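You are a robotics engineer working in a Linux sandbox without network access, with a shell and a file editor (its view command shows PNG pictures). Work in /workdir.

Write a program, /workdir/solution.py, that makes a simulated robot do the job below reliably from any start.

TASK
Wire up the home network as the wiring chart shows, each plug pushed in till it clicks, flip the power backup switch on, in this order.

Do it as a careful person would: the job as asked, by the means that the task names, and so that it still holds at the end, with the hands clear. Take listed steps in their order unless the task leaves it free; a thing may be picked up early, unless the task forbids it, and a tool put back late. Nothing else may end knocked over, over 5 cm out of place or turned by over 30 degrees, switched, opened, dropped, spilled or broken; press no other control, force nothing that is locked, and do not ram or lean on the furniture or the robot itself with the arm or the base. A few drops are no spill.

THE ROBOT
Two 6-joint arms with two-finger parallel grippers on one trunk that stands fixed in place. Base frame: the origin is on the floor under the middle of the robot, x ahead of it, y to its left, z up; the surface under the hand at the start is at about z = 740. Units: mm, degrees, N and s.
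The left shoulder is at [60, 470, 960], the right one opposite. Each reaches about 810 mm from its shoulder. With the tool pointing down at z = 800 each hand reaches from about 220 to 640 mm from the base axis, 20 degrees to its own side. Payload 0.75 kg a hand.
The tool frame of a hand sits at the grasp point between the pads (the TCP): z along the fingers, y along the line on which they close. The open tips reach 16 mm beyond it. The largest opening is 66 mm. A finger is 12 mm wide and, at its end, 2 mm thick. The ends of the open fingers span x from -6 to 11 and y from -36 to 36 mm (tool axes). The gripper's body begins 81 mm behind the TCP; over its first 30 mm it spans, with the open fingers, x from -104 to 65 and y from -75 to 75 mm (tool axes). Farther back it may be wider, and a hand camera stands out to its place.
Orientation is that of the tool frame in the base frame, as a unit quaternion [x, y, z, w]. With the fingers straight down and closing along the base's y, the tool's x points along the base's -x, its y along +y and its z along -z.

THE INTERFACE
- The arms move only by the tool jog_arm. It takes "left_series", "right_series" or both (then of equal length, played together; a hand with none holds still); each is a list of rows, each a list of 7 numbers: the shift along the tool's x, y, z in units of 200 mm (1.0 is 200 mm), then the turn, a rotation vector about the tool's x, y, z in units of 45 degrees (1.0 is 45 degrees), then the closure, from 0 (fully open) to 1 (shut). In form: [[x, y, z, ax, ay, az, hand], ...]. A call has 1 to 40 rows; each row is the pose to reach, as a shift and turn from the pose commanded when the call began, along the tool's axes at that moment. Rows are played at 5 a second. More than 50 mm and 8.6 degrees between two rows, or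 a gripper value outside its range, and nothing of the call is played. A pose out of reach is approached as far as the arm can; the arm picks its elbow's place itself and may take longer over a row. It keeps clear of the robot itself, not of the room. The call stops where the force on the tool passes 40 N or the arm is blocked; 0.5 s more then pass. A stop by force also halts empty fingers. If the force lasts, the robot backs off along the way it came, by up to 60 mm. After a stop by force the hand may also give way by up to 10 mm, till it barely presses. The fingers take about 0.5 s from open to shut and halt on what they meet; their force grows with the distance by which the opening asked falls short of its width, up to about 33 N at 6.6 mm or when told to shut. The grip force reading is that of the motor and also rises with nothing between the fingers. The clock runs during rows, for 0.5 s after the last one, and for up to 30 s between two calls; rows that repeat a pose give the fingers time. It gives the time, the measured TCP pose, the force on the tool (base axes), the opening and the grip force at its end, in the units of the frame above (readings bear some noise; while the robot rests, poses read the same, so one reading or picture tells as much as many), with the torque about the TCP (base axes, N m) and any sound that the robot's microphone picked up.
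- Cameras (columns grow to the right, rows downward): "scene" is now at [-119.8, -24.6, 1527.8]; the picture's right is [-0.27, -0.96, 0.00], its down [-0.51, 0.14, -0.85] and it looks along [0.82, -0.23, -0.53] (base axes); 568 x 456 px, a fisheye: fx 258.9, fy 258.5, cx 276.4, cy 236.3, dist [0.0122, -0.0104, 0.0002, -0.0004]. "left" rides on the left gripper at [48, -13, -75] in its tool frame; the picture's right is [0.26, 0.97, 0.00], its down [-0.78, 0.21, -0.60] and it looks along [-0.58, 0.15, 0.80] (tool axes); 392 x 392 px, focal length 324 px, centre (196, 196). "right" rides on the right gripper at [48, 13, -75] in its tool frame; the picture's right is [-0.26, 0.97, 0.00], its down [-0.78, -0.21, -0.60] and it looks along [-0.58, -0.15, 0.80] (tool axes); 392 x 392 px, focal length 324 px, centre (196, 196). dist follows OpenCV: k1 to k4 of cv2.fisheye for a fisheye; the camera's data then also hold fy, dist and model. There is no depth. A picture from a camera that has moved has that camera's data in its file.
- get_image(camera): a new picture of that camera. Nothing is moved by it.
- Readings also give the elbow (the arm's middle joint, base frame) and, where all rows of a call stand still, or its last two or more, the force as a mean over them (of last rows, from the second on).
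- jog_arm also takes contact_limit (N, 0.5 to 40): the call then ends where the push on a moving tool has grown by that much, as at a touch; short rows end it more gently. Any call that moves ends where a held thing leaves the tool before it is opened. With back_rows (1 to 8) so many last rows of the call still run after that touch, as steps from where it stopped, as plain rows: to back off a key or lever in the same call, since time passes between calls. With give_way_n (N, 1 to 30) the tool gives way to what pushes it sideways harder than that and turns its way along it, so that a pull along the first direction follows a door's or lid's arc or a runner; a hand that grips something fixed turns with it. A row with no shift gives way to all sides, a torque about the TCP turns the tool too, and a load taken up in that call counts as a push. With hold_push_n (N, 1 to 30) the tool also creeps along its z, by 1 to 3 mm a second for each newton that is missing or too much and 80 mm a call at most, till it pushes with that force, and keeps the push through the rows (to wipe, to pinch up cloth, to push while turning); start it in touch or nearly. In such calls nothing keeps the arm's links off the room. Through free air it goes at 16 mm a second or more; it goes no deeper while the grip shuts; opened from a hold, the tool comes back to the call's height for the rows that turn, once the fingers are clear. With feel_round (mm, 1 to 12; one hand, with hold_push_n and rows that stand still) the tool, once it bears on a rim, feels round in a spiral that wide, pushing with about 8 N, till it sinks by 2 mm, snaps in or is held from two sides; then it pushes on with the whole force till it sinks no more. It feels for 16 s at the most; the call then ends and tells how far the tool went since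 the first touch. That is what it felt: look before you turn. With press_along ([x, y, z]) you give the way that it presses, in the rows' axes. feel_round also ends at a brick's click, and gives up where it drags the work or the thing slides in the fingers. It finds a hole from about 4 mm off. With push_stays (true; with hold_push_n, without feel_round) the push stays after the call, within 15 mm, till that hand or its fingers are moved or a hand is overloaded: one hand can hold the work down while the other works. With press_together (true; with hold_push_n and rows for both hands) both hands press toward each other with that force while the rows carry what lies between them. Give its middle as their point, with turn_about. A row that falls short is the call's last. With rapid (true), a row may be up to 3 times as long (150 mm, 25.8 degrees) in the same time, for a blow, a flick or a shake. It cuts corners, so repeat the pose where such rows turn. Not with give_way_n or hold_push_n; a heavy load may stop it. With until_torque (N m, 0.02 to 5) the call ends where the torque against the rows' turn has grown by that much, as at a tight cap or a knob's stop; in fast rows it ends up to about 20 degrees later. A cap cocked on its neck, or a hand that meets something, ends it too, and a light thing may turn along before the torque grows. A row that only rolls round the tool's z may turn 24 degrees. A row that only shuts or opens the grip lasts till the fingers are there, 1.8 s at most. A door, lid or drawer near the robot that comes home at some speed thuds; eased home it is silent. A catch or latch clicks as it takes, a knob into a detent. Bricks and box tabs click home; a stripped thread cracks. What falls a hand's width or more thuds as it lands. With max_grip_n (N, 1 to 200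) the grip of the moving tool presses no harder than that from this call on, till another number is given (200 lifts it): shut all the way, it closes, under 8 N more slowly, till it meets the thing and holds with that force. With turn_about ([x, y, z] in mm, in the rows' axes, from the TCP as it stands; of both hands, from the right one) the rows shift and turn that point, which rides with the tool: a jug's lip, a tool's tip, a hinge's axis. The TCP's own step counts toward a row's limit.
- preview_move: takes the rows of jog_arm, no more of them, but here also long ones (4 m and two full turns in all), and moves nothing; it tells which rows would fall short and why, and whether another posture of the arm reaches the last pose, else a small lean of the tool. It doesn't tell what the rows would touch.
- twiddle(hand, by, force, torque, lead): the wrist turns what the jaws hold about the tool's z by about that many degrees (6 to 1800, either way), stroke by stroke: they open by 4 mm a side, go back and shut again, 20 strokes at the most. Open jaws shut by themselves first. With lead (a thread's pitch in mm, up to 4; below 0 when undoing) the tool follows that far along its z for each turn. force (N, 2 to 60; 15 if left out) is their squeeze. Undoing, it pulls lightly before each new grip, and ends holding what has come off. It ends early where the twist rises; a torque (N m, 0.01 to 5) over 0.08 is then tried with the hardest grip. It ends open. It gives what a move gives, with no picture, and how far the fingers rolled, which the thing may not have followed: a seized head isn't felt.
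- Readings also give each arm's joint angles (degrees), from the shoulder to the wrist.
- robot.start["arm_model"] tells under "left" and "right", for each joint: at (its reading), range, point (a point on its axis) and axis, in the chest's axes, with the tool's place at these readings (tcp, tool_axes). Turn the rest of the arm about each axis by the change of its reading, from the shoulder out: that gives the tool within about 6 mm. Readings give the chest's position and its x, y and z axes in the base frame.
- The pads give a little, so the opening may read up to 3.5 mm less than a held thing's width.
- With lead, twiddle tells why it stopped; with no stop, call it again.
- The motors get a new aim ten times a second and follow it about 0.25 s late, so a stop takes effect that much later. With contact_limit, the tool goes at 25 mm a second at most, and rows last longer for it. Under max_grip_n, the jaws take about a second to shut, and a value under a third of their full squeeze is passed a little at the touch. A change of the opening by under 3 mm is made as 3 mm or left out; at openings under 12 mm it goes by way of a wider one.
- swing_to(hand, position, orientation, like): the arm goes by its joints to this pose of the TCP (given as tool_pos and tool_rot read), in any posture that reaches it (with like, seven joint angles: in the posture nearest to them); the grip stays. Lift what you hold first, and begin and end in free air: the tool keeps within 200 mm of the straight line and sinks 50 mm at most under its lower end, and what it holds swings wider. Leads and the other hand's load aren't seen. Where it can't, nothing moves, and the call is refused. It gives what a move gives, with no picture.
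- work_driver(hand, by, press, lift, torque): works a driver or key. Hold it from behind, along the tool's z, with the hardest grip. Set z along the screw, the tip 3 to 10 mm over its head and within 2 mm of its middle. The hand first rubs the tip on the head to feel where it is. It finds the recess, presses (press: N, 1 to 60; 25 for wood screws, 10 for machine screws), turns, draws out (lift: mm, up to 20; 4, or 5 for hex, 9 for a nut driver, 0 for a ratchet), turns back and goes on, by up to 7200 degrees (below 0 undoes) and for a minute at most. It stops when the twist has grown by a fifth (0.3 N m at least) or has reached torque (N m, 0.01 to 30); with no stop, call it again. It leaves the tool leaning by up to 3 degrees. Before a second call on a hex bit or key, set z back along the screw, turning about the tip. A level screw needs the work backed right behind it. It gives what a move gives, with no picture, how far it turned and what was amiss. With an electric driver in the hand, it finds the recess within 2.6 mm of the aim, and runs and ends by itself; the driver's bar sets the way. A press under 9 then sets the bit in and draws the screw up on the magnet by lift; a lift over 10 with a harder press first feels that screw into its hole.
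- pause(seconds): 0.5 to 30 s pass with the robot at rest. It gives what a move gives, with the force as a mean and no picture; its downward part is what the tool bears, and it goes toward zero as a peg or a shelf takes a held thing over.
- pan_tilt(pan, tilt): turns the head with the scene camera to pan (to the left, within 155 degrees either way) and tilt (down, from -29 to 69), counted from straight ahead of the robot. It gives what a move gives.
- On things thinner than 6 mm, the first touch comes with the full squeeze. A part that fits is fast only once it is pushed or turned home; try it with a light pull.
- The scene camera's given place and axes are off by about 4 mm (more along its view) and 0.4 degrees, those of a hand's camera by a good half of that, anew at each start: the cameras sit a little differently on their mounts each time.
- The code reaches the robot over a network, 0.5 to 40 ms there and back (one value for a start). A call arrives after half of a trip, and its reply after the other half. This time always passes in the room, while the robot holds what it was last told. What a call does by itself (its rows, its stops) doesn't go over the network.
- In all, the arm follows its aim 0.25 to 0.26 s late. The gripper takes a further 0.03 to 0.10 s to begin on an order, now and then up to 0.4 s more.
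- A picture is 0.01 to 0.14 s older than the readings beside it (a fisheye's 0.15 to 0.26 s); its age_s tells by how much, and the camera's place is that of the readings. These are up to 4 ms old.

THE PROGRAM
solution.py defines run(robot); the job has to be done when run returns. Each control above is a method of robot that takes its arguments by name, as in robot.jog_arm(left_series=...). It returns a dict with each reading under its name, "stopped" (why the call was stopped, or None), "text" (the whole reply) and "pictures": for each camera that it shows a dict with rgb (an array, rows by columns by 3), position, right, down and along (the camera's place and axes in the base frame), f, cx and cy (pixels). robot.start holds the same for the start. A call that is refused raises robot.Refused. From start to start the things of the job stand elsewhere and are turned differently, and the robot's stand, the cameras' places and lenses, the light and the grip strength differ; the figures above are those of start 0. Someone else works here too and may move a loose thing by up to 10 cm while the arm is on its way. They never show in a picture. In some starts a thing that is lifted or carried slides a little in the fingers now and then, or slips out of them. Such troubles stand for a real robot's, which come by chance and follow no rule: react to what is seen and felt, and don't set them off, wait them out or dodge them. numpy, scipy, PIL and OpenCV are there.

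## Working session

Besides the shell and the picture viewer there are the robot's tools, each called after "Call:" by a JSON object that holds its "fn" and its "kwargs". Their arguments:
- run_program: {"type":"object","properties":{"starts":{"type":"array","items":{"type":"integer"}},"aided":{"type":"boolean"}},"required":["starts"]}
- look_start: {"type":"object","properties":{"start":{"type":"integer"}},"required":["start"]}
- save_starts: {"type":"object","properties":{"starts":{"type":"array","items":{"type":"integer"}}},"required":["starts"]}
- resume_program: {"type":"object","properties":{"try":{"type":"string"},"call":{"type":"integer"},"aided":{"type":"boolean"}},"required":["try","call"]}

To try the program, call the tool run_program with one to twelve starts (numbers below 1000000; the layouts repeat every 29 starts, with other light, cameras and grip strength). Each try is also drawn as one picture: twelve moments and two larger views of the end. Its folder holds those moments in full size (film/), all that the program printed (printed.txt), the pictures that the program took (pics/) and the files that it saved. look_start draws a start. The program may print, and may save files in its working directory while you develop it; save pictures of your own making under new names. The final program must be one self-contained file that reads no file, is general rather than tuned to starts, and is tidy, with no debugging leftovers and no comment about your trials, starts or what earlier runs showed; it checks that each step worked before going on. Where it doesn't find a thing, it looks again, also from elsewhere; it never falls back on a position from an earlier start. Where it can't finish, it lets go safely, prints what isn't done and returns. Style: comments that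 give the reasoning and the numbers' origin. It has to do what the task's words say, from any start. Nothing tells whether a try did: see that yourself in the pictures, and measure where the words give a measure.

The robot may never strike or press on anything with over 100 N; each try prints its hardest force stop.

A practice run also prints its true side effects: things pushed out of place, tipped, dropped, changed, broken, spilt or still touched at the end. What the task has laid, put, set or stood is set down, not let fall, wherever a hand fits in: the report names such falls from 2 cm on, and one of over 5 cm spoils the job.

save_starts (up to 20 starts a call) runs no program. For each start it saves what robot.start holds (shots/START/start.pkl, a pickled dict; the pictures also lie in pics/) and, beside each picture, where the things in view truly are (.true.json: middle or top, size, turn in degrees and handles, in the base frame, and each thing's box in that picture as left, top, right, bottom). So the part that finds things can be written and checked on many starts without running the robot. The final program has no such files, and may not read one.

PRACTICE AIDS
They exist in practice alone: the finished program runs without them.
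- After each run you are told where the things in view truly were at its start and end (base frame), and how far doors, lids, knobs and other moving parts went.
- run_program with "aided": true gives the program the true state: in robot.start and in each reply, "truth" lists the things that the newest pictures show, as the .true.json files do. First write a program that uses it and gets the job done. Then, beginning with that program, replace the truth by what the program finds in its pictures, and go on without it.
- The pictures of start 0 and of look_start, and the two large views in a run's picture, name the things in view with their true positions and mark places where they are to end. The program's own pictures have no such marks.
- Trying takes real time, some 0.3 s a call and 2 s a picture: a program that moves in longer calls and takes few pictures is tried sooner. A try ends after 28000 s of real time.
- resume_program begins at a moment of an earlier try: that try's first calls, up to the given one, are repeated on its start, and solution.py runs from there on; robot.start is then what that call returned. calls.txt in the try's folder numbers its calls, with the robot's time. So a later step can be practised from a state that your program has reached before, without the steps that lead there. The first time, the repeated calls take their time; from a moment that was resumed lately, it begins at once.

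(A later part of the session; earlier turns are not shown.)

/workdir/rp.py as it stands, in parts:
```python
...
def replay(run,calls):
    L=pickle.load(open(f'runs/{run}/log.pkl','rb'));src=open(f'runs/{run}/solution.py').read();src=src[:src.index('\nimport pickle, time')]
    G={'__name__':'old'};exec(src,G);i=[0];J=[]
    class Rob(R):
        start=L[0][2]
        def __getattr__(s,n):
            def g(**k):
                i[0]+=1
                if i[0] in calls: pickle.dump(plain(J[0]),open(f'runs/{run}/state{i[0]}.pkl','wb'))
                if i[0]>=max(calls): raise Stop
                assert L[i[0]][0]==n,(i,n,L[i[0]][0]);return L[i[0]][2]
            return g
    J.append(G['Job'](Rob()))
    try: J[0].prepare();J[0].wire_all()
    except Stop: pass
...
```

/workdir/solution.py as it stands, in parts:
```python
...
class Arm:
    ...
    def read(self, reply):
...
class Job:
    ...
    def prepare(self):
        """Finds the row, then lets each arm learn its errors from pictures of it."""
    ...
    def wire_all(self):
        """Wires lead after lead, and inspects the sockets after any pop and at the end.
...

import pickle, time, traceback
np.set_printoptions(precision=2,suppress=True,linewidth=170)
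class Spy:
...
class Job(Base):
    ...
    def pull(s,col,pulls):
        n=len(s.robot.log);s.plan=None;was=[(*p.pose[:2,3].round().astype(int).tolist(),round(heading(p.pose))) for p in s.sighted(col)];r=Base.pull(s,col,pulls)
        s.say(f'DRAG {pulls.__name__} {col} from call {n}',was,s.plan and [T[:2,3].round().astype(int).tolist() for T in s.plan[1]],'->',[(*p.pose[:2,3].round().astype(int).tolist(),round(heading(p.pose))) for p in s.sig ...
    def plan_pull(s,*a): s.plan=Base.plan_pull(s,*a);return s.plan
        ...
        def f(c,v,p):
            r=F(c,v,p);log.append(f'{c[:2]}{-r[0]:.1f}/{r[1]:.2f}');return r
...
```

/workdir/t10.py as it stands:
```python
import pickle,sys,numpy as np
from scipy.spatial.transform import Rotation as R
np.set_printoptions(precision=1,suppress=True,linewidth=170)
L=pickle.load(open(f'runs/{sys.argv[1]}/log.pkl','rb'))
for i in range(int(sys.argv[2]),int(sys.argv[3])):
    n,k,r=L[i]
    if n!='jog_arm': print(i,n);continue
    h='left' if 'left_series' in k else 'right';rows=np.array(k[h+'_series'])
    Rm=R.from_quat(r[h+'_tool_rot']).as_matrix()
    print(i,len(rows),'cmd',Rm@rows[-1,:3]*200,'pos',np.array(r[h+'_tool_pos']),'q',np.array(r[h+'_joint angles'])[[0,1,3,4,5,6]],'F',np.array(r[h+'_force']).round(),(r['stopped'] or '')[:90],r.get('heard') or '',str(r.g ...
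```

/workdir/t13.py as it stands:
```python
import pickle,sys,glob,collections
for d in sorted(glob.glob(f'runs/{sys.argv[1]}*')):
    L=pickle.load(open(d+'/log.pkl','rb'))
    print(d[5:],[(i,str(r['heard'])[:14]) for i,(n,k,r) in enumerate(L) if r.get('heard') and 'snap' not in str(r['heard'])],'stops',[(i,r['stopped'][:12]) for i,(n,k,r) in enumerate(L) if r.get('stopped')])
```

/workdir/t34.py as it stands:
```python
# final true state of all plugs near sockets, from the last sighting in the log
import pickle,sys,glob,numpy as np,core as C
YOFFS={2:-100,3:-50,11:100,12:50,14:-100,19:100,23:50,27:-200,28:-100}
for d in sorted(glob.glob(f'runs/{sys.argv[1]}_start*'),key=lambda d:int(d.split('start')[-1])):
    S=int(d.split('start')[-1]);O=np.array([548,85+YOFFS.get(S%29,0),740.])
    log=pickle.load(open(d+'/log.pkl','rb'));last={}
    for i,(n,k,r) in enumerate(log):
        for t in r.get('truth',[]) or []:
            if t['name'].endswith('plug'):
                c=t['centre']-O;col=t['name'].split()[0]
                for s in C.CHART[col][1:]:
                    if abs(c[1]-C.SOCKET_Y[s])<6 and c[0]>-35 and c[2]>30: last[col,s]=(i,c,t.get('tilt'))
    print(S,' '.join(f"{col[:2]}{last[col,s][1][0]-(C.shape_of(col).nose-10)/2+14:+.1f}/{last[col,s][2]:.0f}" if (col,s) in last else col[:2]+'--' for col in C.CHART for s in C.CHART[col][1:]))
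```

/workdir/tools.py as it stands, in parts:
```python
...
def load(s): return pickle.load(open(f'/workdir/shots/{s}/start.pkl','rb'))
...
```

Call:
{"fn": "run_program", "kwargs": {"starts": [2030,2060,2090,2120,2150,2180,2210,2240,2270,2302,2336,2376], "aided": true}}

```text
start 2030: the program ran to its end; ended at 1568 s after 1097 calls; force stops 0; side effects: none; picture: runs/045_start2030/film.png
truly, at the start (base frame, mm): yellow network lead middle [392.0, 312.0, 743.0]; yellow network plug middle [526.0, 315.0, 746.0], turned -99.0 degrees; yellow network plug middle [515.0, 254.0, 746.0], turned -102.0 degrees; orange power lead middle [365.0, 107.0, 743.0]; orange power plug middle [456.0, 146.0, 746.0], turned -84.0 degrees; orange power plug middle [462.0, 85.0, 746.0], turned -84.0 degrees; black power lead middle [297.0, 338.0, 745.0]; black power plug middle [392.0, 361.0, 746.0], turned -91.0 degrees; black power plug middle [387.0, 338.0, 750.0], turned -71.0 degrees; blue network lead middle [290.0, -149.0, 743.0]; blue network plug middle [398.0, -131.0, 746.0], turned -97.0 degrees; blue network plug middle [391.0, -192.0, 746.0], turned -97.0 degrees; purple usb lead middle [396.0, -240.0, 743.0]; purple usb plug middle [505.0, -246.0, 745.0], turned -111.0 degrees; purple usb plug middle [483.0, -304.0, 745.0], turned -111.0 degrees; green audio lead middle [390.0, -56.0, 743.0]
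truly, at the end (base frame, mm): yellow network lead middle [427.0, 248.0, 758.0]; yellow network plug middle [536.0, 107.0, 780.0], turned -90.0 degrees; orange power lead middle [442.0, 306.0, 765.0]; black power lead middle [442.0, 187.0, 763.0]; black power plug middle [534.0, 220.0, 779.0], turned -90.0 degrees; black power plug middle [534.0, 151.0, 779.0], turned -90.0 degrees; blue network lead middle [433.0, 9.0, 761.0]; blue network plug middle [535.0, 63.0, 780.0], turned -90.0 degrees; purple usb lead middle [434.0, -154.0, 761.0]; green audio lead middle [429.0, -213.0, 769.0]; green audio plug middle [536.0, -307.0, 780.0], turned -90.0 degrees; memory module middle [400.0, -615.0, 769.0], turned -90.0 degrees; memory module middle [444.0, -615.0, 769.0], turned -90.0 degrees; blue tape gun middle [412.0, 614.0, 769.0], turned 10.0 degrees; network card middle [484.0, -612.0, 778.0], turned -90.0 degrees; graphics card middle [540.0, -614.0, 782.0], turned -90.0 degrees
truly, parts that move: power backup switch turns from -11 (shut) to 11 (open) degrees: -11 at the start, -11 to 11 on the way, 11 at the end
All is wired, and the switch is on.

start 2060: the program ran to its end; ended at 1605 s after 1102 calls; force stops 0; side effects: none; picture: runs/045_start2060/film.png
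truly, at the start (base frame, mm): yellow network lead middle [300.0, 191.0, 743.0]; yellow network plug middle [422.0, 249.0, 746.0], turned -78.0 degrees; yellow network plug middle [435.0, 189.0, 746.0], turned -78.0 degrees; orange power lead middle [364.0, 115.0, 743.0]; orange power plug middle [456.0, 150.0, 746.0], turned -87.0 degrees; orange power plug middle [459.0, 88.0, 746.0], turned -87.0 degrees; black power lead middle [385.0, 343.0, 743.0]; black power plug middle [469.0, 397.0, 746.0], turned -76.0 degrees; black power plug middle [484.0, 337.0, 746.0], turned -76.0 degrees; blue network lead middle [330.0, -161.0, 743.0]; blue network plug middle [441.0, -163.0, 746.0], turned -107.0 degrees; blue network plug middle [422.0, -222.0, 746.0], turned -107.0 degrees; purple usb lead middle [392.0, -340.0, 743.0]; purple usb plug middle [475.0, -270.0, 745.0], turned -66.0 degrees; purple usb plug middle [500.0, -327.0, 745.0], turned -66.0 degrees; green audio lead middle [304.0, -13.0, 743.0]
truly, at the end (base frame, mm): yellow network lead middle [427.0, 247.0, 758.0]; yellow network plug middle [535.0, 107.0, 780.0], turned -90.0 degrees; orange power lead middle [442.0, 306.0, 765.0]; black power lead middle [441.0, 186.0, 764.0]; black power plug middle [534.0, 220.0, 780.0], turned -90.0 degrees; black power plug middle [533.0, 151.0, 779.0], turned -90.0 degrees; blue network lead middle [433.0, 9.0, 761.0]; blue network plug middle [535.0, 63.0, 780.0], turned -90.0 degrees; purple usb lead middle [434.0, -152.0, 762.0]; green audio lead middle [428.0, -221.0, 761.0]; green audio plug middle [536.0, -307.0, 780.0], turned -90.0 degrees; memory module middle [400.0, -615.0, 769.0], turned -90.0 degrees; memory module middle [444.0, -615.0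, 769.0], turned -90.0 degrees; blue tape gun middle [412.0, 614.0, 769.0], turned 10.0 degrees; network card middle [484.0, -612.0, 778.0], turned -90.0 degrees; graphics card middle [540.0, -614.0, 782.0], turned -90.0 degrees
truly, parts that move: power backup switch turns from -11 (shut) to 11 (open) degrees: -11 at the start, -11 to 11 on the way, 11 at the end
All is wired, and the switch is on.

start 2090: the program ran to its end; ended at 1500 s after 1050 calls; force stops 0; side effects: none; picture: runs/045_start2090/film.png
truly, at the start (base frame, mm): yellow network lead middle [334.0, 132.0, 743.0]; yellow network plug middle [469.0, 127.0, 746.0], turned -106.0 degrees; yellow network plug middle [452.0, 67.0, 746.0], turned -106.0 degrees; orange power lead middle [413.0, 3.0, 743.0]; orange power plug middle [511.0, 14.0, 746.0], turned -102.0 degrees; orange power plug middle [499.0, -47.0, 746.0], turned -102.0 degrees; black power lead middle [419.0, 359.0, 743.0]; black power plug middle [517.0, 369.0, 746.0], turned -103.0 degrees; black power plug middle [504.0, 309.0, 746.0], turned -103.0 degrees; blue network lead middle [324.0, -277.0, 743.0]; blue network plug middle [430.0, -245.0, 746.0], turned -90.0 degrees; blue network plug middle [430.0, -307.0, 746.0], turned -90.0 degrees; purple usb lead middle [404.0, -394.0, 743.0]; purple usb plug middle [495.0, -335.0, 745.0], turned -74.0 degrees; purple usb plug middle [513.0, -395.0, 745.0], turned -74.0 degrees; green audio lead middle [387.0, -126.0, 743.0]
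truly, at the end (base frame, mm): yellow network lead middle [427.0, 148.0, 759.0]; yellow network plug middle [535.0, 7.0, 780.0], turned -90.0 degrees; orange power lead middle [442.0, 206.0, 766.0]; black power lead middle [441.0, 86.0, 765.0]; black power plug middle [534.0, 120.0, 780.0], turned -90.0 degrees; black power plug middle [534.0, 51.0, 779.0], turned -90.0 degrees; blue network lead middle [433.0, -92.0, 761.0]; blue network plug middle [535.0, -37.0, 780.0], turned -90.0 degrees; purple usb lead middle [434.0, -252.0, 762.0]; purple usb plug middle [533.0, -315.0, 780.0], turned -90.0 degrees; green audio lead middle [428.0, -321.0, 760.0]; green audio plug middle [536.0, -407.0, 780.0], turned -90.0 degrees; blue tape gun middle [412.0, 514.0, 769.0], turned 10.0 degrees; memory module middle [400.0, -715.0, 769.0], turned -90.0 degrees; memory module middle [444.0, -715.0, 769.0], turned -90.0 degrees; network card middle [484.0, -712.0, 778.0], turned -90.0 degrees
truly, parts that move: power backup switch turns from -11 (shut) to 11 (open) degrees: -11 at the start, -11 to 11 on the way, 11 at the end; brown carton back bottom flap turns from 90 (shut) to 0 (open) degrees: 0 at the start, 0 to 0 on the way, 0 at the end; brown carton back wall turns from 90 (shut) to 0 (open) degrees: 178 at the start, 178 to 178 on the way, 178 at the end; brown carton back top flap turns from 90 (shut) to 0 (open) degrees: 0 at the start, 0 to 0 on the way, 0 at the end
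All is wired, and the switch is on.

start 2120: the program ran to its end; ended at 1790 s after 1200 calls; force stops 0; side effects: none; picture: runs/045_start2120/film.png
truly, at the start (base frame, mm): yellow network lead middle [316.0, 170.0, 743.0]; yellow network plug middle [448.0, 197.0, 746.0], turned -92.0 degrees; yellow network plug middle [447.0, 135.0, 746.0], turned -92.0 degrees; orange power lead middle [416.0, -25.0, 743.0]; orange power plug middle [477.0, 52.0, 746.0], turned -56.0 degrees; black power lead middle [385.0, 285.0, 743.0]; black power plug middle [480.0, 313.0, 746.0], turned -92.0 degrees; black power plug middle [478.0, 251.0, 746.0], turned -92.0 degrees; blue network lead middle [413.0, -236.0, 744.0]; blue network plug middle [510.0, -222.0, 746.0], turned -111.0 degrees; blue network plug middle [520.0, -291.0, 746.0], turned -103.0 degrees; purple usb lead middle [265.0, -336.0, 743.0]; purple usb plug middle [367.0, -300.0, 745.0], turned -87.0 degrees; purple usb plug middle [370.0, -362.0, 745.0], turned -87.0 degrees; green audio lead middle [385.0, -176.0, 744.0]; green audio plug middle [473.0, -99.0, 745.0], turned -64.0 degrees
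truly, at the end (base frame, mm): yellow network lead middle [427.0, 199.0, 759.0]; yellow network plug middle [536.0, 57.0, 780.0], turned -90.0 degrees; orange power lead middle [442.0, 256.0, 766.0]; black power lead middle [442.0, 129.0, 763.0]; black power plug middle [534.0, 170.0, 780.0], turned -90.0 degrees; black power plug middle [534.0, 101.0, 780.0], turned -90.0 degrees; blue network lead middle [433.0, -40.0, 761.0]; blue network plug middle [536.0, 13.0, 780.0], turned -90.0 degrees; purple usb lead middle [434.0, -202.0, 762.0]; green audio lead middle [427.0, -270.0, 764.0]; green audio plug middle [536.0, -357.0, 780.0], turned 90.0 degrees; blue tape gun middle [412.0, 564.0, 769.0], turned 10.0 degrees; memory module middle [400.0, -665.0, 769.0], turned -90.0 degrees; memory module middle [444.0, -665.0, 769.0], turned -90.0 degrees; network card middle [484.0, -662.0, 778.0], turned -90.0 degrees; graphics card middle [540.0, -664.0, 782.0], turned -90.0 degrees
truly, parts that move: power backup switch turns from -11 (shut) to 11 (open) degrees: -11 at the start, -11 to 11 on the way, 11 at the end
All is wired, and the switch is on.

start 2150: the program ran to its end; ended at 1672 s after 1137 calls; force stops 0; side effects: none; picture: runs/045_start2150/film.png
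truly, at the start (base frame, mm): yellow network lead middle [364.0, 279.0, 743.0]; yellow network plug middle [499.0, 272.0, 746.0], turned -107.0 degrees; yellow network plug middle [481.0, 212.0, 746.0], turned -107.0 degrees; orange power lead middle [345.0, 115.0, 743.0]; orange power plug middle [443.0, 132.0, 746.0], turned -98.0 degrees; orange power plug middle [434.0, 71.0, 746.0], turned -98.0 degrees; black power lead middle [339.0, 360.0, 743.0]; black power plug middle [438.0, 369.0, 746.0], turned -103.0 degrees; black power plug middle [424.0, 309.0, 746.0], turned -103.0 degrees; blue network lead middle [276.0, -151.0, 743.0]; blue network plug middle [385.0, -137.0, 746.0], turned -99.0 degrees; blue network plug middle [375.0, -198.0, 746.0], turned -99.0 degrees; purple usb lead middle [324.0, -280.0, 743.0]; purple usb plug middle [427.0, -246.0, 745.0], turned -88.0 degrees; purple usb plug middle [429.0, -308.0, 745.0], turned -88.0 degrees; green audio lead middle [328.0, -17.0, 743.0]
truly, at the end (base frame, mm): yellow network lead middle [426.0, 249.0, 759.0]; yellow network plug middle [535.0, 107.0, 780.0], turned -90.0 degrees; orange power lead middle [442.0, 306.0, 765.0]; black power lead middle [441.0, 186.0, 766.0]; black power plug middle [534.0, 220.0, 780.0], turned -90.0 degrees; black power plug middle [534.0, 151.0, 780.0], turned -90.0 degrees; blue network lead middle [433.0, 9.0, 761.0]; blue network plug middle [535.0, 63.0, 780.0], turned -90.0 degrees; purple usb lead middle [434.0, -152.0, 761.0]; green audio lead middle [431.0, -211.0, 768.0]; green audio plug middle [536.0, -307.0, 780.0], turned -90.0 degrees; memory module middle [400.0, -615.0, 769.0], turned -90.0 degrees; memory module middle [444.0, -615.0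, 769.0], turned -90.0 degrees; blue tape gun middle [412.0, 614.0, 769.0], turned 10.0 degrees; network card middle [484.0, -612.0, 778.0], turned -90.0 degrees; graphics card middle [540.0, -614.0, 782.0], turned -90.0 degrees
truly, parts that move: power backup switch turns from -11 (shut) to 11 (open) degrees: -11 at the start, -11 to 11 on the way, 11 at the end
Setback: the left hand fell short of its aim
All is wired, and the switch is on.

start 2180: the program ran to its end; ended at 1538 s after 1069 calls; force stops 0; side effects: none; picture: runs/045_start2180/film.png
truly, at the start (base frame, mm): yellow network lead middle [353.0, 287.0, 743.0]; yellow network plug middle [478.0, 337.0, 746.0], turned -81.0 degrees; yellow network plug middle [487.0, 276.0, 746.0], turned -82.0 degrees; orange power lead middle [368.0, 43.0, 743.0]; orange power plug middle [450.0, 98.0, 746.0], turned -74.0 degrees; orange power plug middle [467.0, 39.0, 746.0], turned -74.0 degrees; black power lead middle [285.0, 312.0, 744.0]; black power plug middle [369.0, 364.0, 746.0], turned -76.0 degrees; black power plug middle [384.0, 303.0, 746.0], turned -77.0 degrees; blue network lead middle [303.0, -79.0, 743.0]; blue network plug middle [406.0, -118.0, 746.0], turned -127.0 degrees; blue network plug middle [368.0, -167.0, 746.0], turned -127.0 degrees; purple usb lead middle [394.0, -274.0, 743.0]; purple usb plug middle [502.0, -282.0, 745.0], turned -110.0 degrees; green audio lead middle [389.0, -77.0, 748.0]; green audio plug middle [499.0, -30.0, 745.0], turned -82.0 degrees
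truly, at the end (base frame, mm): yellow network lead middle [427.0, 248.0, 759.0]; yellow network plug middle [536.0, 107.0, 780.0], turned -90.0 degrees; orange power lead middle [442.0, 306.0, 766.0]; black power lead middle [441.0, 185.0, 765.0]; black power plug middle [534.0, 220.0, 780.0], turned -90.0 degrees; black power plug middle [534.0, 151.0, 780.0], turned -90.0 degrees; blue network lead middle [433.0, 9.0, 761.0]; blue network plug middle [535.0, 63.0, 780.0], turned -90.0 degrees; purple usb lead middle [434.0, -152.0, 762.0]; green audio lead middle [427.0, -220.0, 763.0]; green audio plug middle [536.0, -307.0, 780.0], turned -90.0 degrees; memory module middle [400.0, -615.0, 769.0], turned -90.0 degrees; memory module middle [444.0, -615.0, 769.0], turned -90.0 degrees; blue tape gun middle [412.0, 614.0, 769.0], turned 10.0 degrees; network card middle [484.0, -612.0, 778.0], turned -90.0 degrees; graphics card middle [540.0, -614.0, 782.0], turned -90.0 degrees
truly, parts that move: power backup switch turns from -11 (shut) to 11 (open) degrees: -11 at the start, -11 to 11 on the way, 11 at the end
All is wired, and the switch is on.

start 2210: the program ran to its end; ended at 1579 s after 1076 calls; force stops 0; side effects: none; picture: runs/045_start2210/film.png
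truly, at the start (base frame, mm): yellow network lead middle [324.0, 202.0, 743.0]; yellow network plug middle [441.0, 268.0, 746.0], turned -74.0 degrees; yellow network plug middle [458.0, 208.0, 746.0], turned -74.0 degrees; orange power lead middle [431.0, 59.0, 743.0]; orange power plug middle [495.0, 134.0, 746.0], turned -58.0 degrees; orange power plug middle [528.0, 81.0, 746.0], turned -58.0 degrees; black power lead middle [405.0, 384.0, 743.0]; black power plug middle [503.0, 402.0, 746.0], turned -61.0 degrees; blue network lead middle [282.0, -44.0, 743.0]; blue network plug middle [392.0, -25.0, 746.0], turned -97.0 degrees; blue network plug middle [382.0, -90.0, 749.0], turned -98.0 degrees; purple usb lead middle [306.0, -294.0, 743.0]; purple usb plug middle [413.0, -277.0, 745.0], turned -98.0 degrees; purple usb plug middle [405.0, -338.0, 745.0], turned -98.0 degrees; green audio lead middle [393.0, -136.0, 743.0]; green audio plug middle [485.0, -58.0, 745.0], turned -64.0 degrees
truly, at the end (base frame, mm): yellow network lead middle [427.0, 248.0, 758.0]; yellow network plug middle [535.0, 107.0, 780.0], turned -91.0 degrees; orange power lead middle [442.0, 307.0, 764.0]; black power lead middle [441.0, 185.0, 765.0]; black power plug middle [534.0, 151.0, 780.0], turned -90.0 degrees; blue network lead middle [433.0, 9.0, 761.0]; blue network plug middle [535.0, 63.0, 780.0], turned -90.0 degrees; blue network plug middle [535.0, -46.0, 780.0], turned -90.0 degrees; purple usb lead middle [434.0, -152.0, 761.0]; green audio lead middle [427.0, -220.0, 761.0]; green audio plug middle [536.0, -307.0, 780.0], turned -90.0 degrees; power backup switch middle [606.0, 245.0, 811.0], turned to 11.0 degrees (shut -11.0, open 11.0); memory module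 middle [400.0, -615.0, 769.0], turned -90.0 degrees; blue tape gun middle [412.0, 614.0, 769.0], turned 10.0 degrees; memory module middle [444.0, -615.0, 769.0], turned -90.0 degrees; network card middle [484.0, -612.0, 778.0], turned -90.0 degrees
truly, parts that move: power backup switch turns from -11 (shut) to 11 (open) degrees: -11 at the start, -11 to 11 on the way, 11 at the end
orange lead: the fingers closed to 0.0 mm on the cable
All is wired, and the switch is on.

start 2240: the program ran to its end; ended at 1597 s after 1098 calls; force stops 0; side effects: none; picture: runs/045_start2240/film.png
truly, at the start (base frame, mm): yellow network lead middle [376.0, 317.0, 743.0]; yellow network plug middle [503.0, 276.0, 746.0], turned -120.0 degrees; yellow network plug middle [472.0, 222.0, 746.0], turned -119.0 degrees; orange power lead middle [323.0, 87.0, 745.0]; orange power plug middle [413.0, 126.0, 746.0], turned -86.0 degrees; orange power plug middle [419.0, 63.0, 746.0], turned -85.0 degrees; black power lead middle [300.0, 279.0, 744.0]; black power plug middle [383.0, 333.0, 746.0], turned -82.0 degrees; black power plug middle [402.0, 241.0, 746.0], turned -95.0 degrees; blue network lead middle [413.0, -137.0, 743.0]; blue network plug middle [520.0, -111.0, 746.0], turned -93.0 degrees; blue network plug middle [517.0, -173.0, 746.0], turned -92.0 degrees; purple usb lead middle [256.0, -278.0, 743.0]; purple usb plug middle [361.0, -251.0, 745.0], turned -92.0 degrees; purple usb plug middle [358.0, -313.0, 745.0], turned -92.0 degrees; green audio lead middle [362.0, 32.0, 743.0]
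truly, at the end (base frame, mm): yellow network lead middle [427.0, 248.0, 759.0]; yellow network plug middle [536.0, 107.0, 780.0], turned -90.0 degrees; orange power lead middle [442.0, 306.0, 765.0]; black power lead middle [441.0, 185.0, 765.0]; blue network lead middle [433.0, 9.0, 762.0]; blue network plug middle [536.0, 63.0, 780.0], turned -90.0 degrees; blue network plug middle [536.0, -46.0, 780.0], turned -90.0 degrees; purple usb lead middle [434.0, -153.0, 761.0]; green audio lead middle [427.0, -221.0, 761.0]; green audio plug middle [536.0, -307.0, 780.0], turned -90.0 degrees; memory module middle [400.0, -615.0, 769.0], turned -90.0 degrees; blue tape gun middle [412.0, 614.0, 769.0], turned 10.0 degrees; memory module middle [444.0, -615.0, 769.0], turned -90.0 degrees; network card middle [484.0, -612.0, 778.0], turned -90.0 degrees; graphics card middle [540.0, -614.0, 782.0], turned -90.0 degrees; slotted foam holder middle [518.0, -615.0, 754.0], turned -90.0 degrees
truly, parts that move: power backup switch turns from -11 (shut) to 11 (open) degrees: -11 at the start, -11 to 11 on the way, 11 at the end
All is wired, and the switch is on.

start 2270: the program ran to its end; ended at 1499 s after 1028 calls; force stops 0; side effects: none; picture: runs/045_start2270/film.png
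truly, at the start (base frame, mm): yellow network lead middle [346.0, 201.0, 743.0]; yellow network plug middle [477.0, 234.0, 746.0], turned -89.0 degrees; yellow network plug middle [477.0, 172.0, 746.0], turned -89.0 degrees; orange power lead middle [373.0, 55.0, 743.0]; orange power plug middle [463.0, 96.0, 746.0], turned -83.0 degrees; orange power plug middle [470.0, 35.0, 746.0], turned -83.0 degrees; black power lead middle [336.0, 399.0, 743.0]; black power plug middle [431.0, 425.0, 746.0], turned -93.0 degrees; black power plug middle [428.0, 363.0, 746.0], turned -93.0 degrees; blue network lead middle [301.0, -115.0, 743.0]; blue network plug middle [411.0, -105.0, 746.0], turned -101.0 degrees; blue network plug middle [398.0, -166.0, 746.0], turned -101.0 degrees; purple usb lead middle [315.0, -260.0, 743.0]; purple usb plug middle [407.0, -319.0, 745.0], turned -106.0 degrees; green audio lead middle [395.0, -74.0, 743.0]; green audio plug middle [489.0, -50.0, 745.0], turned -64.0 degrees
truly, at the end (base frame, mm): yellow network lead middle [427.0, 247.0, 758.0]; yellow network plug middle [535.0, 107.0, 780.0], turned -90.0 degrees; orange power lead middle [442.0, 306.0, 766.0]; black power lead middle [441.0, 185.0, 764.0]; blue network lead middle [433.0, 6.0, 760.0]; blue network plug middle [535.0, 62.0, 779.0], turned -88.0 degrees; blue network plug middle [535.0, -46.0, 780.0], turned -89.0 degrees; purple usb lead middle [434.0, -151.0, 762.0]; green audio lead middle [436.0, -197.0, 760.0]; memory module middle [400.0, -615.0, 769.0], turned -90.0 degrees; memory module middle [444.0, -615.0, 769.0], turned -90.0 degrees; blue tape gun middle [412.0, 614.0, 769.0], turned 10.0 degrees; network card middle [484.0, -612.0, 778.0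], turned -90.0 degrees; graphics card middle [540.0, -614.0, 782.0], turned -90.0 degrees; slotted foam holder middle [518.0, -615.0, 754.0], turned -90.0 degrees; disk drive middle [588.0, -615.0, 786.0], turned -90.0 degrees
truly, parts that move: power backup switch turns from -11 (shut) to 11 (open) degrees: -11 at the start, -11 to 11 on the way, 11 at the end
Setback: the fingers closed to 0.0 mm on the plug
Setback: the left hand fell short of its aim
All is wired, and the switch is on.

start 2302: the program ran to its end; ended at 2541 s after 1707 calls; force stops 0; side effects: none; picture: runs/045_start2302/film.png
truly, at the start (base frame, mm): yellow network lead middle [316.0, 356.0, 743.0]; yellow network plug middle [451.0, 356.0, 746.0], turned -101.0 degrees; yellow network plug middle [437.0, 296.0, 746.0], turned -104.0 degrees; orange power lead middle [328.0, 133.0, 747.0]; orange power plug middle [355.0, 235.0, 746.0], turned -32.0 degrees; orange power plug middle [427.0, 169.0, 746.0], turned -53.0 degrees; black power lead middle [428.0, 418.0, 743.0]; black power plug middle [500.0, 486.0, 746.0], turned -65.0 degrees; black power plug middle [527.0, 430.0, 746.0], turned -65.0 degrees; blue network lead middle [333.0, -9.0, 743.0]; blue network plug middle [444.0, -4.0, 746.0], turned -104.0 degrees; blue network plug middle [429.0, -65.0, 746.0], turned -104.0 degrees; purple usb lead middle [412.0, -163.0, 743.0]; purple usb plug middle [519.0, -144.0, 745.0], turned -97.0 degrees; purple usb plug middle [512.0, -206.0, 745.0], turned -97.0 degrees; green audio lead middle [327.0, 136.0, 743.0]
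truly, at the end (base frame, mm): yellow network lead middle [427.0, 344.0, 760.0]; orange power lead middle [443.0, 406.0, 762.0]; black power lead middle [441.0, 282.0, 766.0]; blue network lead middle [432.0, 114.0, 769.0]; blue network plug middle [535.0, 54.0, 780.0], turned -91.0 degrees; purple usb lead middle [434.0, -53.0, 761.0]; purple usb plug middle [533.0, 10.0, 779.0], turned -90.0 degrees; green audio lead middle [429.0, -113.0, 768.0]; green audio plug middle [536.0, -34.0, 780.0], turned 90.0 degrees; memory module middle [400.0, -515.0, 769.0], turned -90.0 degrees; memory module middle [444.0, -515.0, 769.0], turned -90.0 degrees; network card middle [484.0, -512.0, 778.0], turned -90.0 degrees; graphics card middle [540.0, -514.0, 782.0], turned -90.0 degrees; slotted foam holder middle [518.0, -515.0, 754.0], turned -90.0 degrees; disk drive middle [588.0, -515.0, 786.0], turned -90.0 degrees; disk drive middle [634.0, -515.0, 786.0], turned -90.0 degrees
truly, parts that move: power backup switch turns from -11 (shut) to 11 (open) degrees: -11 at the start, -11 to 10.9 on the way, 10.9 at the end
black plug: something stiff is in the fingers' way
black plug: something stiff is in the fingers' way
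green lead: the fingers closed to 0.7 mm on the cable
green lead: the fingers closed to 1.0 mm on the cable
green lead: the fingers closed to 1.0 mm on the cable
All is wired, and the switch is on.

start 2336: the program ran to its end; ended at 2239 s after 1447 calls; force stops 0; side effects: none; picture: runs/045_start2336/film.png
truly, at the start (base frame, mm): yellow network lead middle [349.0, 262.0, 744.0]; yellow network plug middle [475.0, 287.0, 746.0], turned -95.0 degrees; yellow network plug middle [484.0, 229.0, 746.0], turned -93.0 degrees; orange power lead middle [435.0, 53.0, 743.0]; orange power plug middle [499.0, 34.0, 746.0], turned -92.0 degrees; orange power plug middle [497.0, -28.0, 746.0], turned -92.0 degrees; black power lead middle [361.0, 337.0, 744.0]; black power plug middle [434.0, 406.0, 746.0], turned -64.0 degrees; black power plug middle [458.0, 349.0, 746.0], turned -64.0 degrees; blue network lead middle [271.0, -195.0, 744.0]; blue network plug middle [359.0, -121.0, 746.0], turned -60.0 degrees; blue network plug middle [359.0, -157.0, 747.0], turned -46.0 degrees; purple usb lead middle [311.0, -254.0, 744.0]; green audio lead middle [298.0, 37.0, 743.0]; green audio plug middle [418.0, 41.0, 746.0], turned -102.0 degrees; green audio plug middle [405.0, -19.0, 745.0], turned -103.0 degrees
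truly, at the end (base frame, mm): yellow network lead middle [429.0, 255.0, 757.0]; yellow network plug middle [535.0, 107.0, 780.0], turned -90.0 degrees; orange power lead middle [464.0, 349.0, 774.0]; black power lead middle [511.0, 156.0, 762.0]; blue network lead middle [433.0, 8.0, 761.0]; blue network plug middle [535.0, 63.0, 780.0], turned -90.0 degrees; blue network plug middle [536.0, -46.0, 780.0], turned -90.0 degrees; purple usb lead middle [434.0, -150.0, 761.0]; green audio lead middle [427.0, -222.0, 761.0]; green audio plug middle [536.0, -307.0, 780.0], turned -90.0 degrees; memory module middle [400.0, -615.0, 769.0], turned -90.0 degrees; memory module middle [444.0, -615.0, 769.0], turned -90.0 degrees; blue tape gun middle [412.0, 614.0, 769.0], turned 10.0 degrees; network card middle [484.0, -612.0, 778.0], turned -90.0 degrees; graphics card middle [540.0, -614.0, 782.0], turned -90.0 degrees; slotted foam holder middle [518.0, -615.0, 754.0], turned -90.0 degrees
truly, parts that move: power backup switch turns from -11 (shut) to 11 (open) degrees: -11 at the start, -11 to 11 on the way, 11 at the end
black plug: the fingers closed to 14.1 mm on the plug
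black plug: the fingers closed to 14.1 mm on the plug
black plug: the plug lies so that the hand can't take it
black plug: the fingers closed to 14.6 mm on the plug
purple lead: the fingers closed to 0.0 mm on the cable
purple lead: the fingers closed to 0.0 mm on the cable
All is wired, and the switch is on.

start 2376: the program ran to its end; ended at 1886 s after 1208 calls; force stops 0; side effects: none; picture: runs/045_start2376/film.png
truly, at the start (base frame, mm): yellow network lead middle [329.0, 11.0, 743.0]; yellow network plug middle [459.0, -26.0, 746.0], turned -92.0 degrees; orange power lead middle [429.0, -106.0, 743.0]; orange power plug middle [512.0, -159.0, 746.0], turned -104.0 degrees; black power lead middle [439.0, 262.0, 743.0]; black power plug middle [538.0, 254.0, 746.0], turned -113.0 degrees; black power plug middle [514.0, 197.0, 746.0], turned -113.0 degrees; blue network lead middle [320.0, -303.0, 743.0]; blue network plug middle [431.0, -314.0, 746.0], turned -112.0 degrees; blue network plug middle [406.0, -371.0, 746.0], turned -112.0 degrees; purple usb lead middle [388.0, -453.0, 743.0]; purple usb plug middle [491.0, -488.0, 745.0], turned -126.0 degrees; green audio lead middle [318.0, -214.0, 743.0]; green audio plug middle [425.0, -160.0, 745.0], turned -77.0 degrees; green audio plug middle [439.0, -221.0, 745.0], turned -77.0 degrees; power backup switch middle [606.0, 45.0, 811.0], turned to -11.0 degrees (shut -11.0, open 11.0)
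truly, at the end (base frame, mm): yellow network lead middle [426.0, 48.0, 760.0]; orange power lead middle [441.0, 104.0, 771.0]; orange power plug middle [534.0, 70.0, 780.0], turned -90.0 degrees; orange power plug middle [534.0, 141.0, 780.0], turned -125.0 degrees; black power lead middle [447.0, -13.0, 762.0]; black power plug middle [534.0, 19.0, 780.0], turned -88.0 degrees; blue network lead middle [433.0, -191.0, 761.0]; purple usb lead middle [434.0, -352.0, 761.0]; purple usb plug middle [533.0, -415.0, 780.0], turned -90.0 degrees; green audio lead middle [471.0, -434.0, 770.0]; green audio plug middle [536.0, -507.0, 780.0], turned -90.0 degrees; green audio plug middle [536.0, -334.0, 780.0], turned -90.0 degrees; power backup switch middle [606.0, 45.0, 811.0], turned to 11.0 degrees (shut -11.0, open 11.0); blue tape gun middle [412.0, 414.0, 769.0], turned 10.0 degrees; brown carton back bottom flap middle [289.0, 665.0, 751.0], turned to 0.0 degrees (shut 90.0, open 0.0); brown carton back wall middle [378.0, 665.0, 751.0], turned to 178.0 degrees (shut 90.0, open 0.0)
truly, parts that move: power backup switch turns from -11 (shut) to 11 (open) degrees: -11 at the start, -11 to 11 on the way, 11 at the end; brown carton back bottom flap turns from 90 (shut) to 0 (open) degrees: 0 at the start, 0 to 0 on the way, 0 at the end; brown carton back wall turns from 90 (shut) to 0 (open) degrees: 178 at the start, 178 to 178 on the way, 178 at the end; brown carton back top flap turns from 90 (shut) to 0 (open) degrees: 0 at the start, 0 to 0 on the way, 0 at the end
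green lead: stopped in row 4 (right hand): the held thing left the tool; the commanded pose is now the measured one
All is wired, and the switch is on.
```

```bash
cd /workdir && python t34.py 045 | cut -c1-150; python t13.py 045 | cut -c1-150; for s in 2150 2270; do python tr.py 045_start$s | cut -c1-170; grep -n "SETBACK\|Setback" runs/045_start$s/trace.txt | cut -c1-150; done
```

```text
2030 ye+0.5/90 ye+0.5/90 or+0.0/90 or+0.0/91 bl+0.0/92 bl+0.0/92 bl-0.5/91 bl-0.5/91 pu-0.5/92 pu-0.5/91 gr+0.0/91 gr+0.0/91
2060 ye-0.5/90 ye-0.5/90 or+0.0/90 or+0.0/90 bl+0.0/91 bl-1.0/92 bl-0.5/91 bl+0.5/90 pu+0.5/91 pu+0.5/90 gr+0.0/90 gr+0.0/90
2090 ye+0.5/90 ye-0.5/91 or+0.0/90 or+0.0/90 bl+0.0/91 bl+0.0/92 bl-0.5/91 bl-0.5/91 pu+0.5/91 pu-0.5/91 gr+0.0/91 gr+0.0/90
2120 ye+0.5/90 ye+0.5/91 or+0.0/89 or+0.0/90 bl+0.0/91 bl+0.0/89 bl+0.5/90 bl-0.5/91 pu+0.5/91 pu-0.5/91 gr+0.0/90 gr+0.0/90
2150 ye-0.5/90 ye-0.5/91 or+0.0/91 or+0.0/90 bl+0.0/90 bl+0.0/90 bl-0.5/90 bl+0.5/91 pu-0.5/92 pu+0.5/91 gr+0.0/91 gr+0.0/90
2180 ye+0.5/90 ye+0.5/90 or+0.0/90 or+0.0/91 bl+0.0/91 bl+0.0/91 bl-0.5/91 bl-0.5/92 pu+0.5/91 pu+0.5/90 gr+0.0/90 gr+0.0/90
2210 ye+0.5/90 ye-0.5/91 or+0.0/90 or+0.0/90 bl+0.0/91 bl+0.0/90 bl-0.5/91 bl-0.5/91 pu-0.5/93 pu+0.5/91 gr+0.0/91 gr+0.0/90
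2240 ye+0.5/90 ye+0.5/90 or+0.0/91 or+0.0/90 bl+0.0/92 bl+0.0/91 bl+0.5/90 bl+0.5/90 pu-0.5/92 pu+0.5/91 gr+0.0/91 gr+0.0/91
2270 ye+0.5/90 ye-0.5/91 or+0.0/90 or+0.0/90 bl-1.0/93 bl+0.0/91 bl-0.5/93 bl-0.5/91 pu+0.5/90 pu+0.5/90 gr+0.0/91 gr+0.0/90
2302 ye+0.5/90 ye+0.5/90 or+0.0/90 or+0.0/91 bl+0.0/89 bl+0.0/91 bl+0.5/90 bl-0.5/89 pu-0.5/92 pu+0.5/91 gr+0.0/91 gr+0.0/90
2336 ye+0.5/90 ye-0.5/91 or+0.0/90 or+0.0/91 bl+0.0/90 bl+0.0/92 bl-0.5/91 bl+0.5/90 pu-0.5/92 pu+0.5/90 gr+0.0/91 gr+0.0/90
2376 ye+0.5/90 ye+0.5/90 or+0.0/91 or+0.0/90 bl+0.0/91 bl+0.0/89 bl+0.5/90 bl+0.5/90 pu-0.5/91 pu-0.5/91 gr+0.0/90 gr+0.0/90
045_start2030 [(1078, 'click')] stops []
045_start2060 [(1079, 'click')] stops []
045_start2090 [(1029, 'click')] stops []
045_start2120 [(1177, 'click')] stops []
045_start2150 [(1112, 'click')] stops []
045_start2180 [(1046, 'click')] stops []
045_start2210 [(1051, 'click')] stops []
045_start2240 [(1071, 'click')] stops []
045_start2270 [(1001, 'click')] stops []
045_start2302 [(1157, 'pop'), (1255, 'pop'), (1686, 'click')] stops []
045_start2336 [(1424, 'click')] stops []
045_start2376 [(1172, 'click')] stops [(769, 'stopped in r')]
045_start2150 [1136] H 12 m 0 b 1
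   [221] DRAG orange from call 194 left [(-263, 41, -108), (-324, 56, -106), (-322, -25, -77)] -> [(-193, 54, 19), (-174, -29, 12)]
   [366] DRAG black from call 338 left [(-270, 280, -101), (-323, 294, -100), (-326, 386, -126)] -> [(-244, 258, -43), (-192, 312, -43)]
   [478] blue [-165 -223] yaw -9 x0.6 right p26 None room [14 14] cov 0 end 1 [-9 2 2] lay [-160 -168] -11
   [892] CHECK gr0.1/0.92 pu-0.1/0.98 gr1.1/0.97 pu0.2/0.98 bl0.9/0.95 bl-0.1/0.93 ye-0.2/0.97 bl0.7/0.83 bl2.1/0.93 bl0.2/0.85 bl0.2/0.85 bl0.4/0.87 or-0.1/0.95 or0.6/1.
   [1103] SWITCH False 
   [1116] SWITCH True click
   [1136] CHECK ye0.5/0.98 or0.6/0.99 or0.6/0.95 bl1.7/0.88 bl0.9/0.82 bl2.3/0.92 ye-0.1/0.96 bl0.5/0.98 bl1.1/0.97 pu0.5/0.95 gr0.8/0.97 pu0.4/0.99 gr0.3/0.95 12
045_start2270 [1027] H 12 m 0 b 0
   [407] blue [-139 -190] yaw -12 x0.6 right p26 None room [1 14] cov 0 end 1 [-12 1 -3] lay [-160 -72] 30
   [798] CHECK gr0.4/0.93 pu0.2/0.98 gr1.2/0.94 pu-1.0/0.96 pu-0.0/0.95 bl1.2/0.91 bl0.2/0.98 ye-0.3/0.97 bl0.1/0.83 bl1.5/0.89 bl-0.1/0.81 bl0.1/0.84 bl0.1/0.90 or0.2/0.
   [989] SWITCH False 
   [1005] SWITCH True click
   [1027] CHECK ye0.6/0.99 or0.9/0.98 or0.4/0.96 bl1.2/0.88 bl0.4/0.82 bl2.4/0.92 ye-0.1/0.97 bl-1.0/0.97 bl-0.3/0.95 bl1.2/0.96 pu1.3/0.95 gr1.7/0.97 pu0.8/0.97 gr0.1/0.
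64:[913]   SETBACK press blue the fingers closed to 0.0 mm on the plug
65:[914]   SETBACK press blue the left hand fell short of its aim
```

```bash
cd /workdir && python t10.py 045_start2270 900 918 | cut -c1-200; sed -n 60,72p runs/045_start2270/trace.txt | cut -c1-150; python - <<'E'
import pickle
L=pickle.load(open('/workdir/runs/045_start2150/log.pkl','rb'))
print([(i,r['left_joint angles'][1]) for i,(n,k,r) in enumerate(L) if n=='jog_arm' and (r['left_joint angles'][1]>66 or any('out of reach' in x for x in r))])
E
```

```text
900 7 cmd [-8.7 -1.4 58.7] pos [523.1 115.4 834.2] q [ 42.7  45.   66.2 -18.7  56.1  51.5] F [ 9. -8. -1.]   
901 3 cmd [0. 0. 0.] pos [522.6 115.2 834.4] q [ 42.7  45.   66.3 -18.6  56.1  51.5] F [ 4. -2. -3.]   
902 5 cmd [ 12.2 -45.7 -20.2] pos [533.2  69.6 832.4] q [ 47.2  50.5  58.5 -27.4  54.5  60.2] F [-7.  8.  2.]   
903 4 cmd [ -2.    1.4 -26.8] pos [532.6  69.6 806.6] q [ 47.4  53.3  58.4 -28.7  53.   62.2] F [-6.  7.  3.]   
904 3 cmd [ 0.3 -0.6 -0.9] pos [532.2  69.1 804.8] q [ 47.4  53.5  58.3 -28.7  53.   62.3] F [-6.  8.  1.]   
905 3 cmd [0. 0. 0.] pos [531.5  69.7 804.4] q [ 47.5  53.5  58.2 -28.6  53.4  62. ] F [-6.  6. -0.]   
906 3 cmd [ 1.4 -0.7 -2.1] pos [533.3  65.9 804.3] q [ 47.5  53.7  58.1 -28.5  52.1  62.1] F [-5.  7.  2.]   
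907 3 cmd [-0.1  1.6 -6.1] pos [534.7  63.6 802.7] q [ 47.4  53.9  58.2 -28.7  51.1  62.6] F [ 1. -2.  4.]   
908 3 cmd [-0.7  2.8 -8.5] pos [534.3  63.7 799.8] q [ 47.6  53.9  59.  -29.6  50.2  63.5] F [-4. -0. 10.]   
909 3 cmd [-0.5  2.7 -9.6] pos [534.3  63.7 799.7] q [ 47.6  53.9  59.  -29.7  50.1  63.7] F [-4. -1. 14.]   
910 3 cmd [-0. -0.  1.] pos [534.3  63.6 799.5] q [ 47.6  53.9  59.  -29.7  50.1  63.7] F [-8.  3. 12.]   
911 3 cmd [-0. -0.  1.] pos [534.2  63.6 799.3] q [ 47.6  53.9  59.  -29.7  50.1  63.7] F [-4. -2. 14.]   
912 3 cmd [-0. -0.  1.] pos [534.   63.4 799.3] q [ 47.6  53.9  59.1 -29.8  50.1  63.7] F [-2. -2. 13.]   
913 3 cmd [0. 0. 0.] pos [534.7  66.3 799.7] q [ 47.4  53.8  59.2 -29.9  50.5  63.7] F [-4.  2. 14.]   
914 5 cmd [ 4.3 -4.9 72.1] pos [531.2  71.4 828.4] q [ 47.4  51.2  58.  -27.9  55.8  60.5] F [-2.  1. -4.]   
915 2 cmd [-0.3 -0.2 19.2] pos [531.8  71.1 846.8] q [ 47.4  49.8  56.9 -27.1  58.1  59.2] F [-0.  1. -4.]   
916 22 cmd [-111.2  367.   197.4] pos [328.5 423.4 993.1] q [  8.6 -14.4 118.4   1.7  76.4   8.1] F [ 7. -0.  0.]   
917 3 cmd [0. 0. 0.] pos [ 325.1 -422.6  999.4] q [ 10.9 -16.8 119.4  -1.   75.7  11. ] F [-1.  0. -1.]   
[847]   PRESS orange 185 from 833 gap 0.0 w10.4 moved [ 0.3 -0.7  0.   0.6  0.5  0.2] ''
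[864]   PRESS black 135 from 850 gap 0.0 w10.4 moved [ 0.3 -0.9 -0.2  0.9  0.2  0.7] ''
[881]   PRESS black 66 from 867 gap 0.0 w10.4 moved [ 0.3 -0.2 -0.   0.9  0.4  0.4] ''
[898]   PRESS yellow 22 from 884 gap 0.3 w13.3 moved [ 0.1  0.3 -0.2  0.2 -0.1  0. ] ''
[913]   SETBACK press blue the fingers closed to 0.0 mm on the plug
[914]   SETBACK press blue the left hand fell short of its aim
[931]   PRESS purple -175 from 915 gap 0.5 w14.8 moved [ 2.7  0.  -0.1 -0.5 -0.7  0.4] ''
[948]   PRESS green -392.5 from 934 gap 0.0 w9.2 moved [ 0.3 -0.4  0.4 -0.3  1.1  1.4] ''
[965]   PRESS purple -300 from 951 gap 0.0 w14.8 moved [ 0.4  0.4  0.5 -0.3  1.4 -0.4] ''
[982]   PRESS green -219 from 968 gap 0.0 w9.2 moved [ 0.5  0.   0.  -0.2  0.6  0.5] ''
[989] SWITCH False 
[1005] SWITCH True click
[1005] FINAL
[(530, 66.1), (531, 66.2)]
```

```bash
cd /workdir && cat > t66.py <<'E'
# replays a run and tells at which call each message is printed, with the stack
import pickle,sys,traceback
run=sys.argv[1]
L=pickle.load(open(f'runs/{run}/log.pkl','rb'));src=open(f'runs/{run}/solution.py').read();src=src[:src.index('\nimport pickle, time')]
i=[0]
def say(*a):
    e=sys.exc_info()[2];print(i[0],*a,[f.name for f in traceback.extract_tb(e)] if e else '',flush=True)
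    if len(sys.argv)>2: sys.exit()
G={'__name__':'old','print':say};exec(src,G)
class Rob:
    class Refused(Exception): pass
    start=L[0][2]
    def __getattr__(s,n):
        def g(**k):
            i[0]+=1;assert L[i[0]][0]==n,(i,n,L[i[0]][0]);return L[i[0]][2]
        return g
J=G['Job'](Rob());J.prepare();J.wire_all()
E
python t66.py 045_start2150 1
```

```text
510 Setback: the left hand fell short of its aim ['wire_all', 'wire', 'look_closely', 'look', 'face', 'travel', 'move']
```

```bash
cd /workdir && python t10.py 045_start2150 498 516 | cut -c1-260; python - <<'E'
import pickle
L=pickle.load(open('/workdir/runs/045_start2150/log.pkl','rb'))
print(L[510][2]['text'][-700:])
E
```

```text
498 4 cmd [  1.1   3.7 -38.9] pos [384.5 -86.9 777.7] q [ 59.1  40.3  89.6 -33.8  47.2  92.6] F [-3. -6.  3.]   
499 5 cmd [  2.5  -6.3 -19.2] pos [386.1 -90.  759.4] q [ 58.8  42.5  89.5 -34.8  45.8  93.5] F [-4. -6.  2.]   
500 3 cmd [ 1.   1.  -3.9] pos [389.  -86.9 758.4] q [ 58.6  42.7  89.4 -35.3  44.6  94.8] F [-4. -5.  8.]   
501 3 cmd [0. 0. 0.] pos [388.4 -86.7 758.3] q [ 58.6  42.7  89.4 -35.1  44.7  94.7] F [-2. -2. -0.]   
502 7 cmd [-8.5  4.5 66.6] pos [380.9 -85.3 806.5] q [ 59.3  36.3  90.3 -31.7  49.1  90.8] F [ 4.  7. -4.]   
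503 4 cmd [ 0.8  3.  41. ] pos [378.3 -85.4 844.2] q [ 59.6  32.2  89.3 -29.5  53.9  87.3] F [ 0. -0. -4.]   
504 12 cmd [36.  20.2 68.9] pos [359.5 -57.4 933. ] q [ 47.8  44.9  47.2  16.4 101.6  47.9] F [ -9. -11.  -2.]   
505 3 cmd [0. 0. 0.] pos [359.5 -57.3 933.2] q [ 47.8  45.   47.1  16.4 101.6  48. ] F [-6. -5. -3.]   
506 get_image
507 5 cmd [ -5.  -56.   15.5] pos [ 354.4 -112.5  939. ] q [43.9 33.1 67.2 15.6 94.2 42.2] F [8. 7. 1.]   
508 get_image
509 16 cmd [ -49.5 -305.6   32.2] pos [ 328.3 -417.9  990.6] q [  9.3 -14.6 119.1   2.4  75.3   8.6] F [6. 1. 2.]   
510 26 cmd [-170.2 -442.3 -188.7] pos [336.2 -59.3 830.7] q [64.8 55.9 43.8 -7.1 74.9 42.1] F [-7. 15. -0.]   
511 3 cmd [ 0.9 -3.6 39.5] pos [335.6 -61.2 847.3] q [64.8 56.  40.5 -6.7 78.4 41.4] F [-2.  3. -4.]   
512 3 cmd [-1.3 -5.1 -0. ] pos [335.1 -67.8 849.4] q [65.  54.5 43.1 -6.6 74.5 42.1] F [  9. -17.  -1.]   
513 4 cmd [ -1.4   6.1 -46.4] pos [335.2 -67.9 830.4] q [65.1 55.1 45.6 -6.9 71.1 42.5] F [ 2. -4.  2.]   
514 3 cmd [0. 0. 0.] pos [335.2 -68.  830.1] q [65.1 55.2 45.6 -6.9 71.  42.5] F [-2.  1. -1.]   
515 get_image
 0.975, -0.001, 0.077]
left_force: [-6.9, 15.2, -0.5]
left_torque: [-0.19, -0.06, -0.01]
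left_grip_width: 22.3
left_grip_force: 0.0
left_joint angles: [64.8, 55.9, 0.0, 43.8, -7.1, 74.9, 42.1]
left_elbow: [180.1, 214.9, 1078.9]
right_tool_pos: [327.5, -418.6, 990.4]
right_tool_rot: [0.0, 1.0, 0.02, -0.001]
right_force: [4.5, 1.9, 1.2]
right_torque: [0.0, 0.12, 0.01]
right_grip_width: 66.1
right_grip_force: 0.0
right_joint angles: [9.2, -14.7, 0.0, 119.3, 2.3, 75.3, 8.6]
right_elbow: [42.0, -473.0, 1265.0]
left joints allow a turn about the tool's z of: [210.0, -130.0]
chest position: [0.0, 0.1, 960.0]
chest axes: [[1.0, 0.0, 0.0], [0.0, 1.0, 0.0], [0.0, 0.0, 1.0]]
head pan, tilt: [0.0, 48.0]
```

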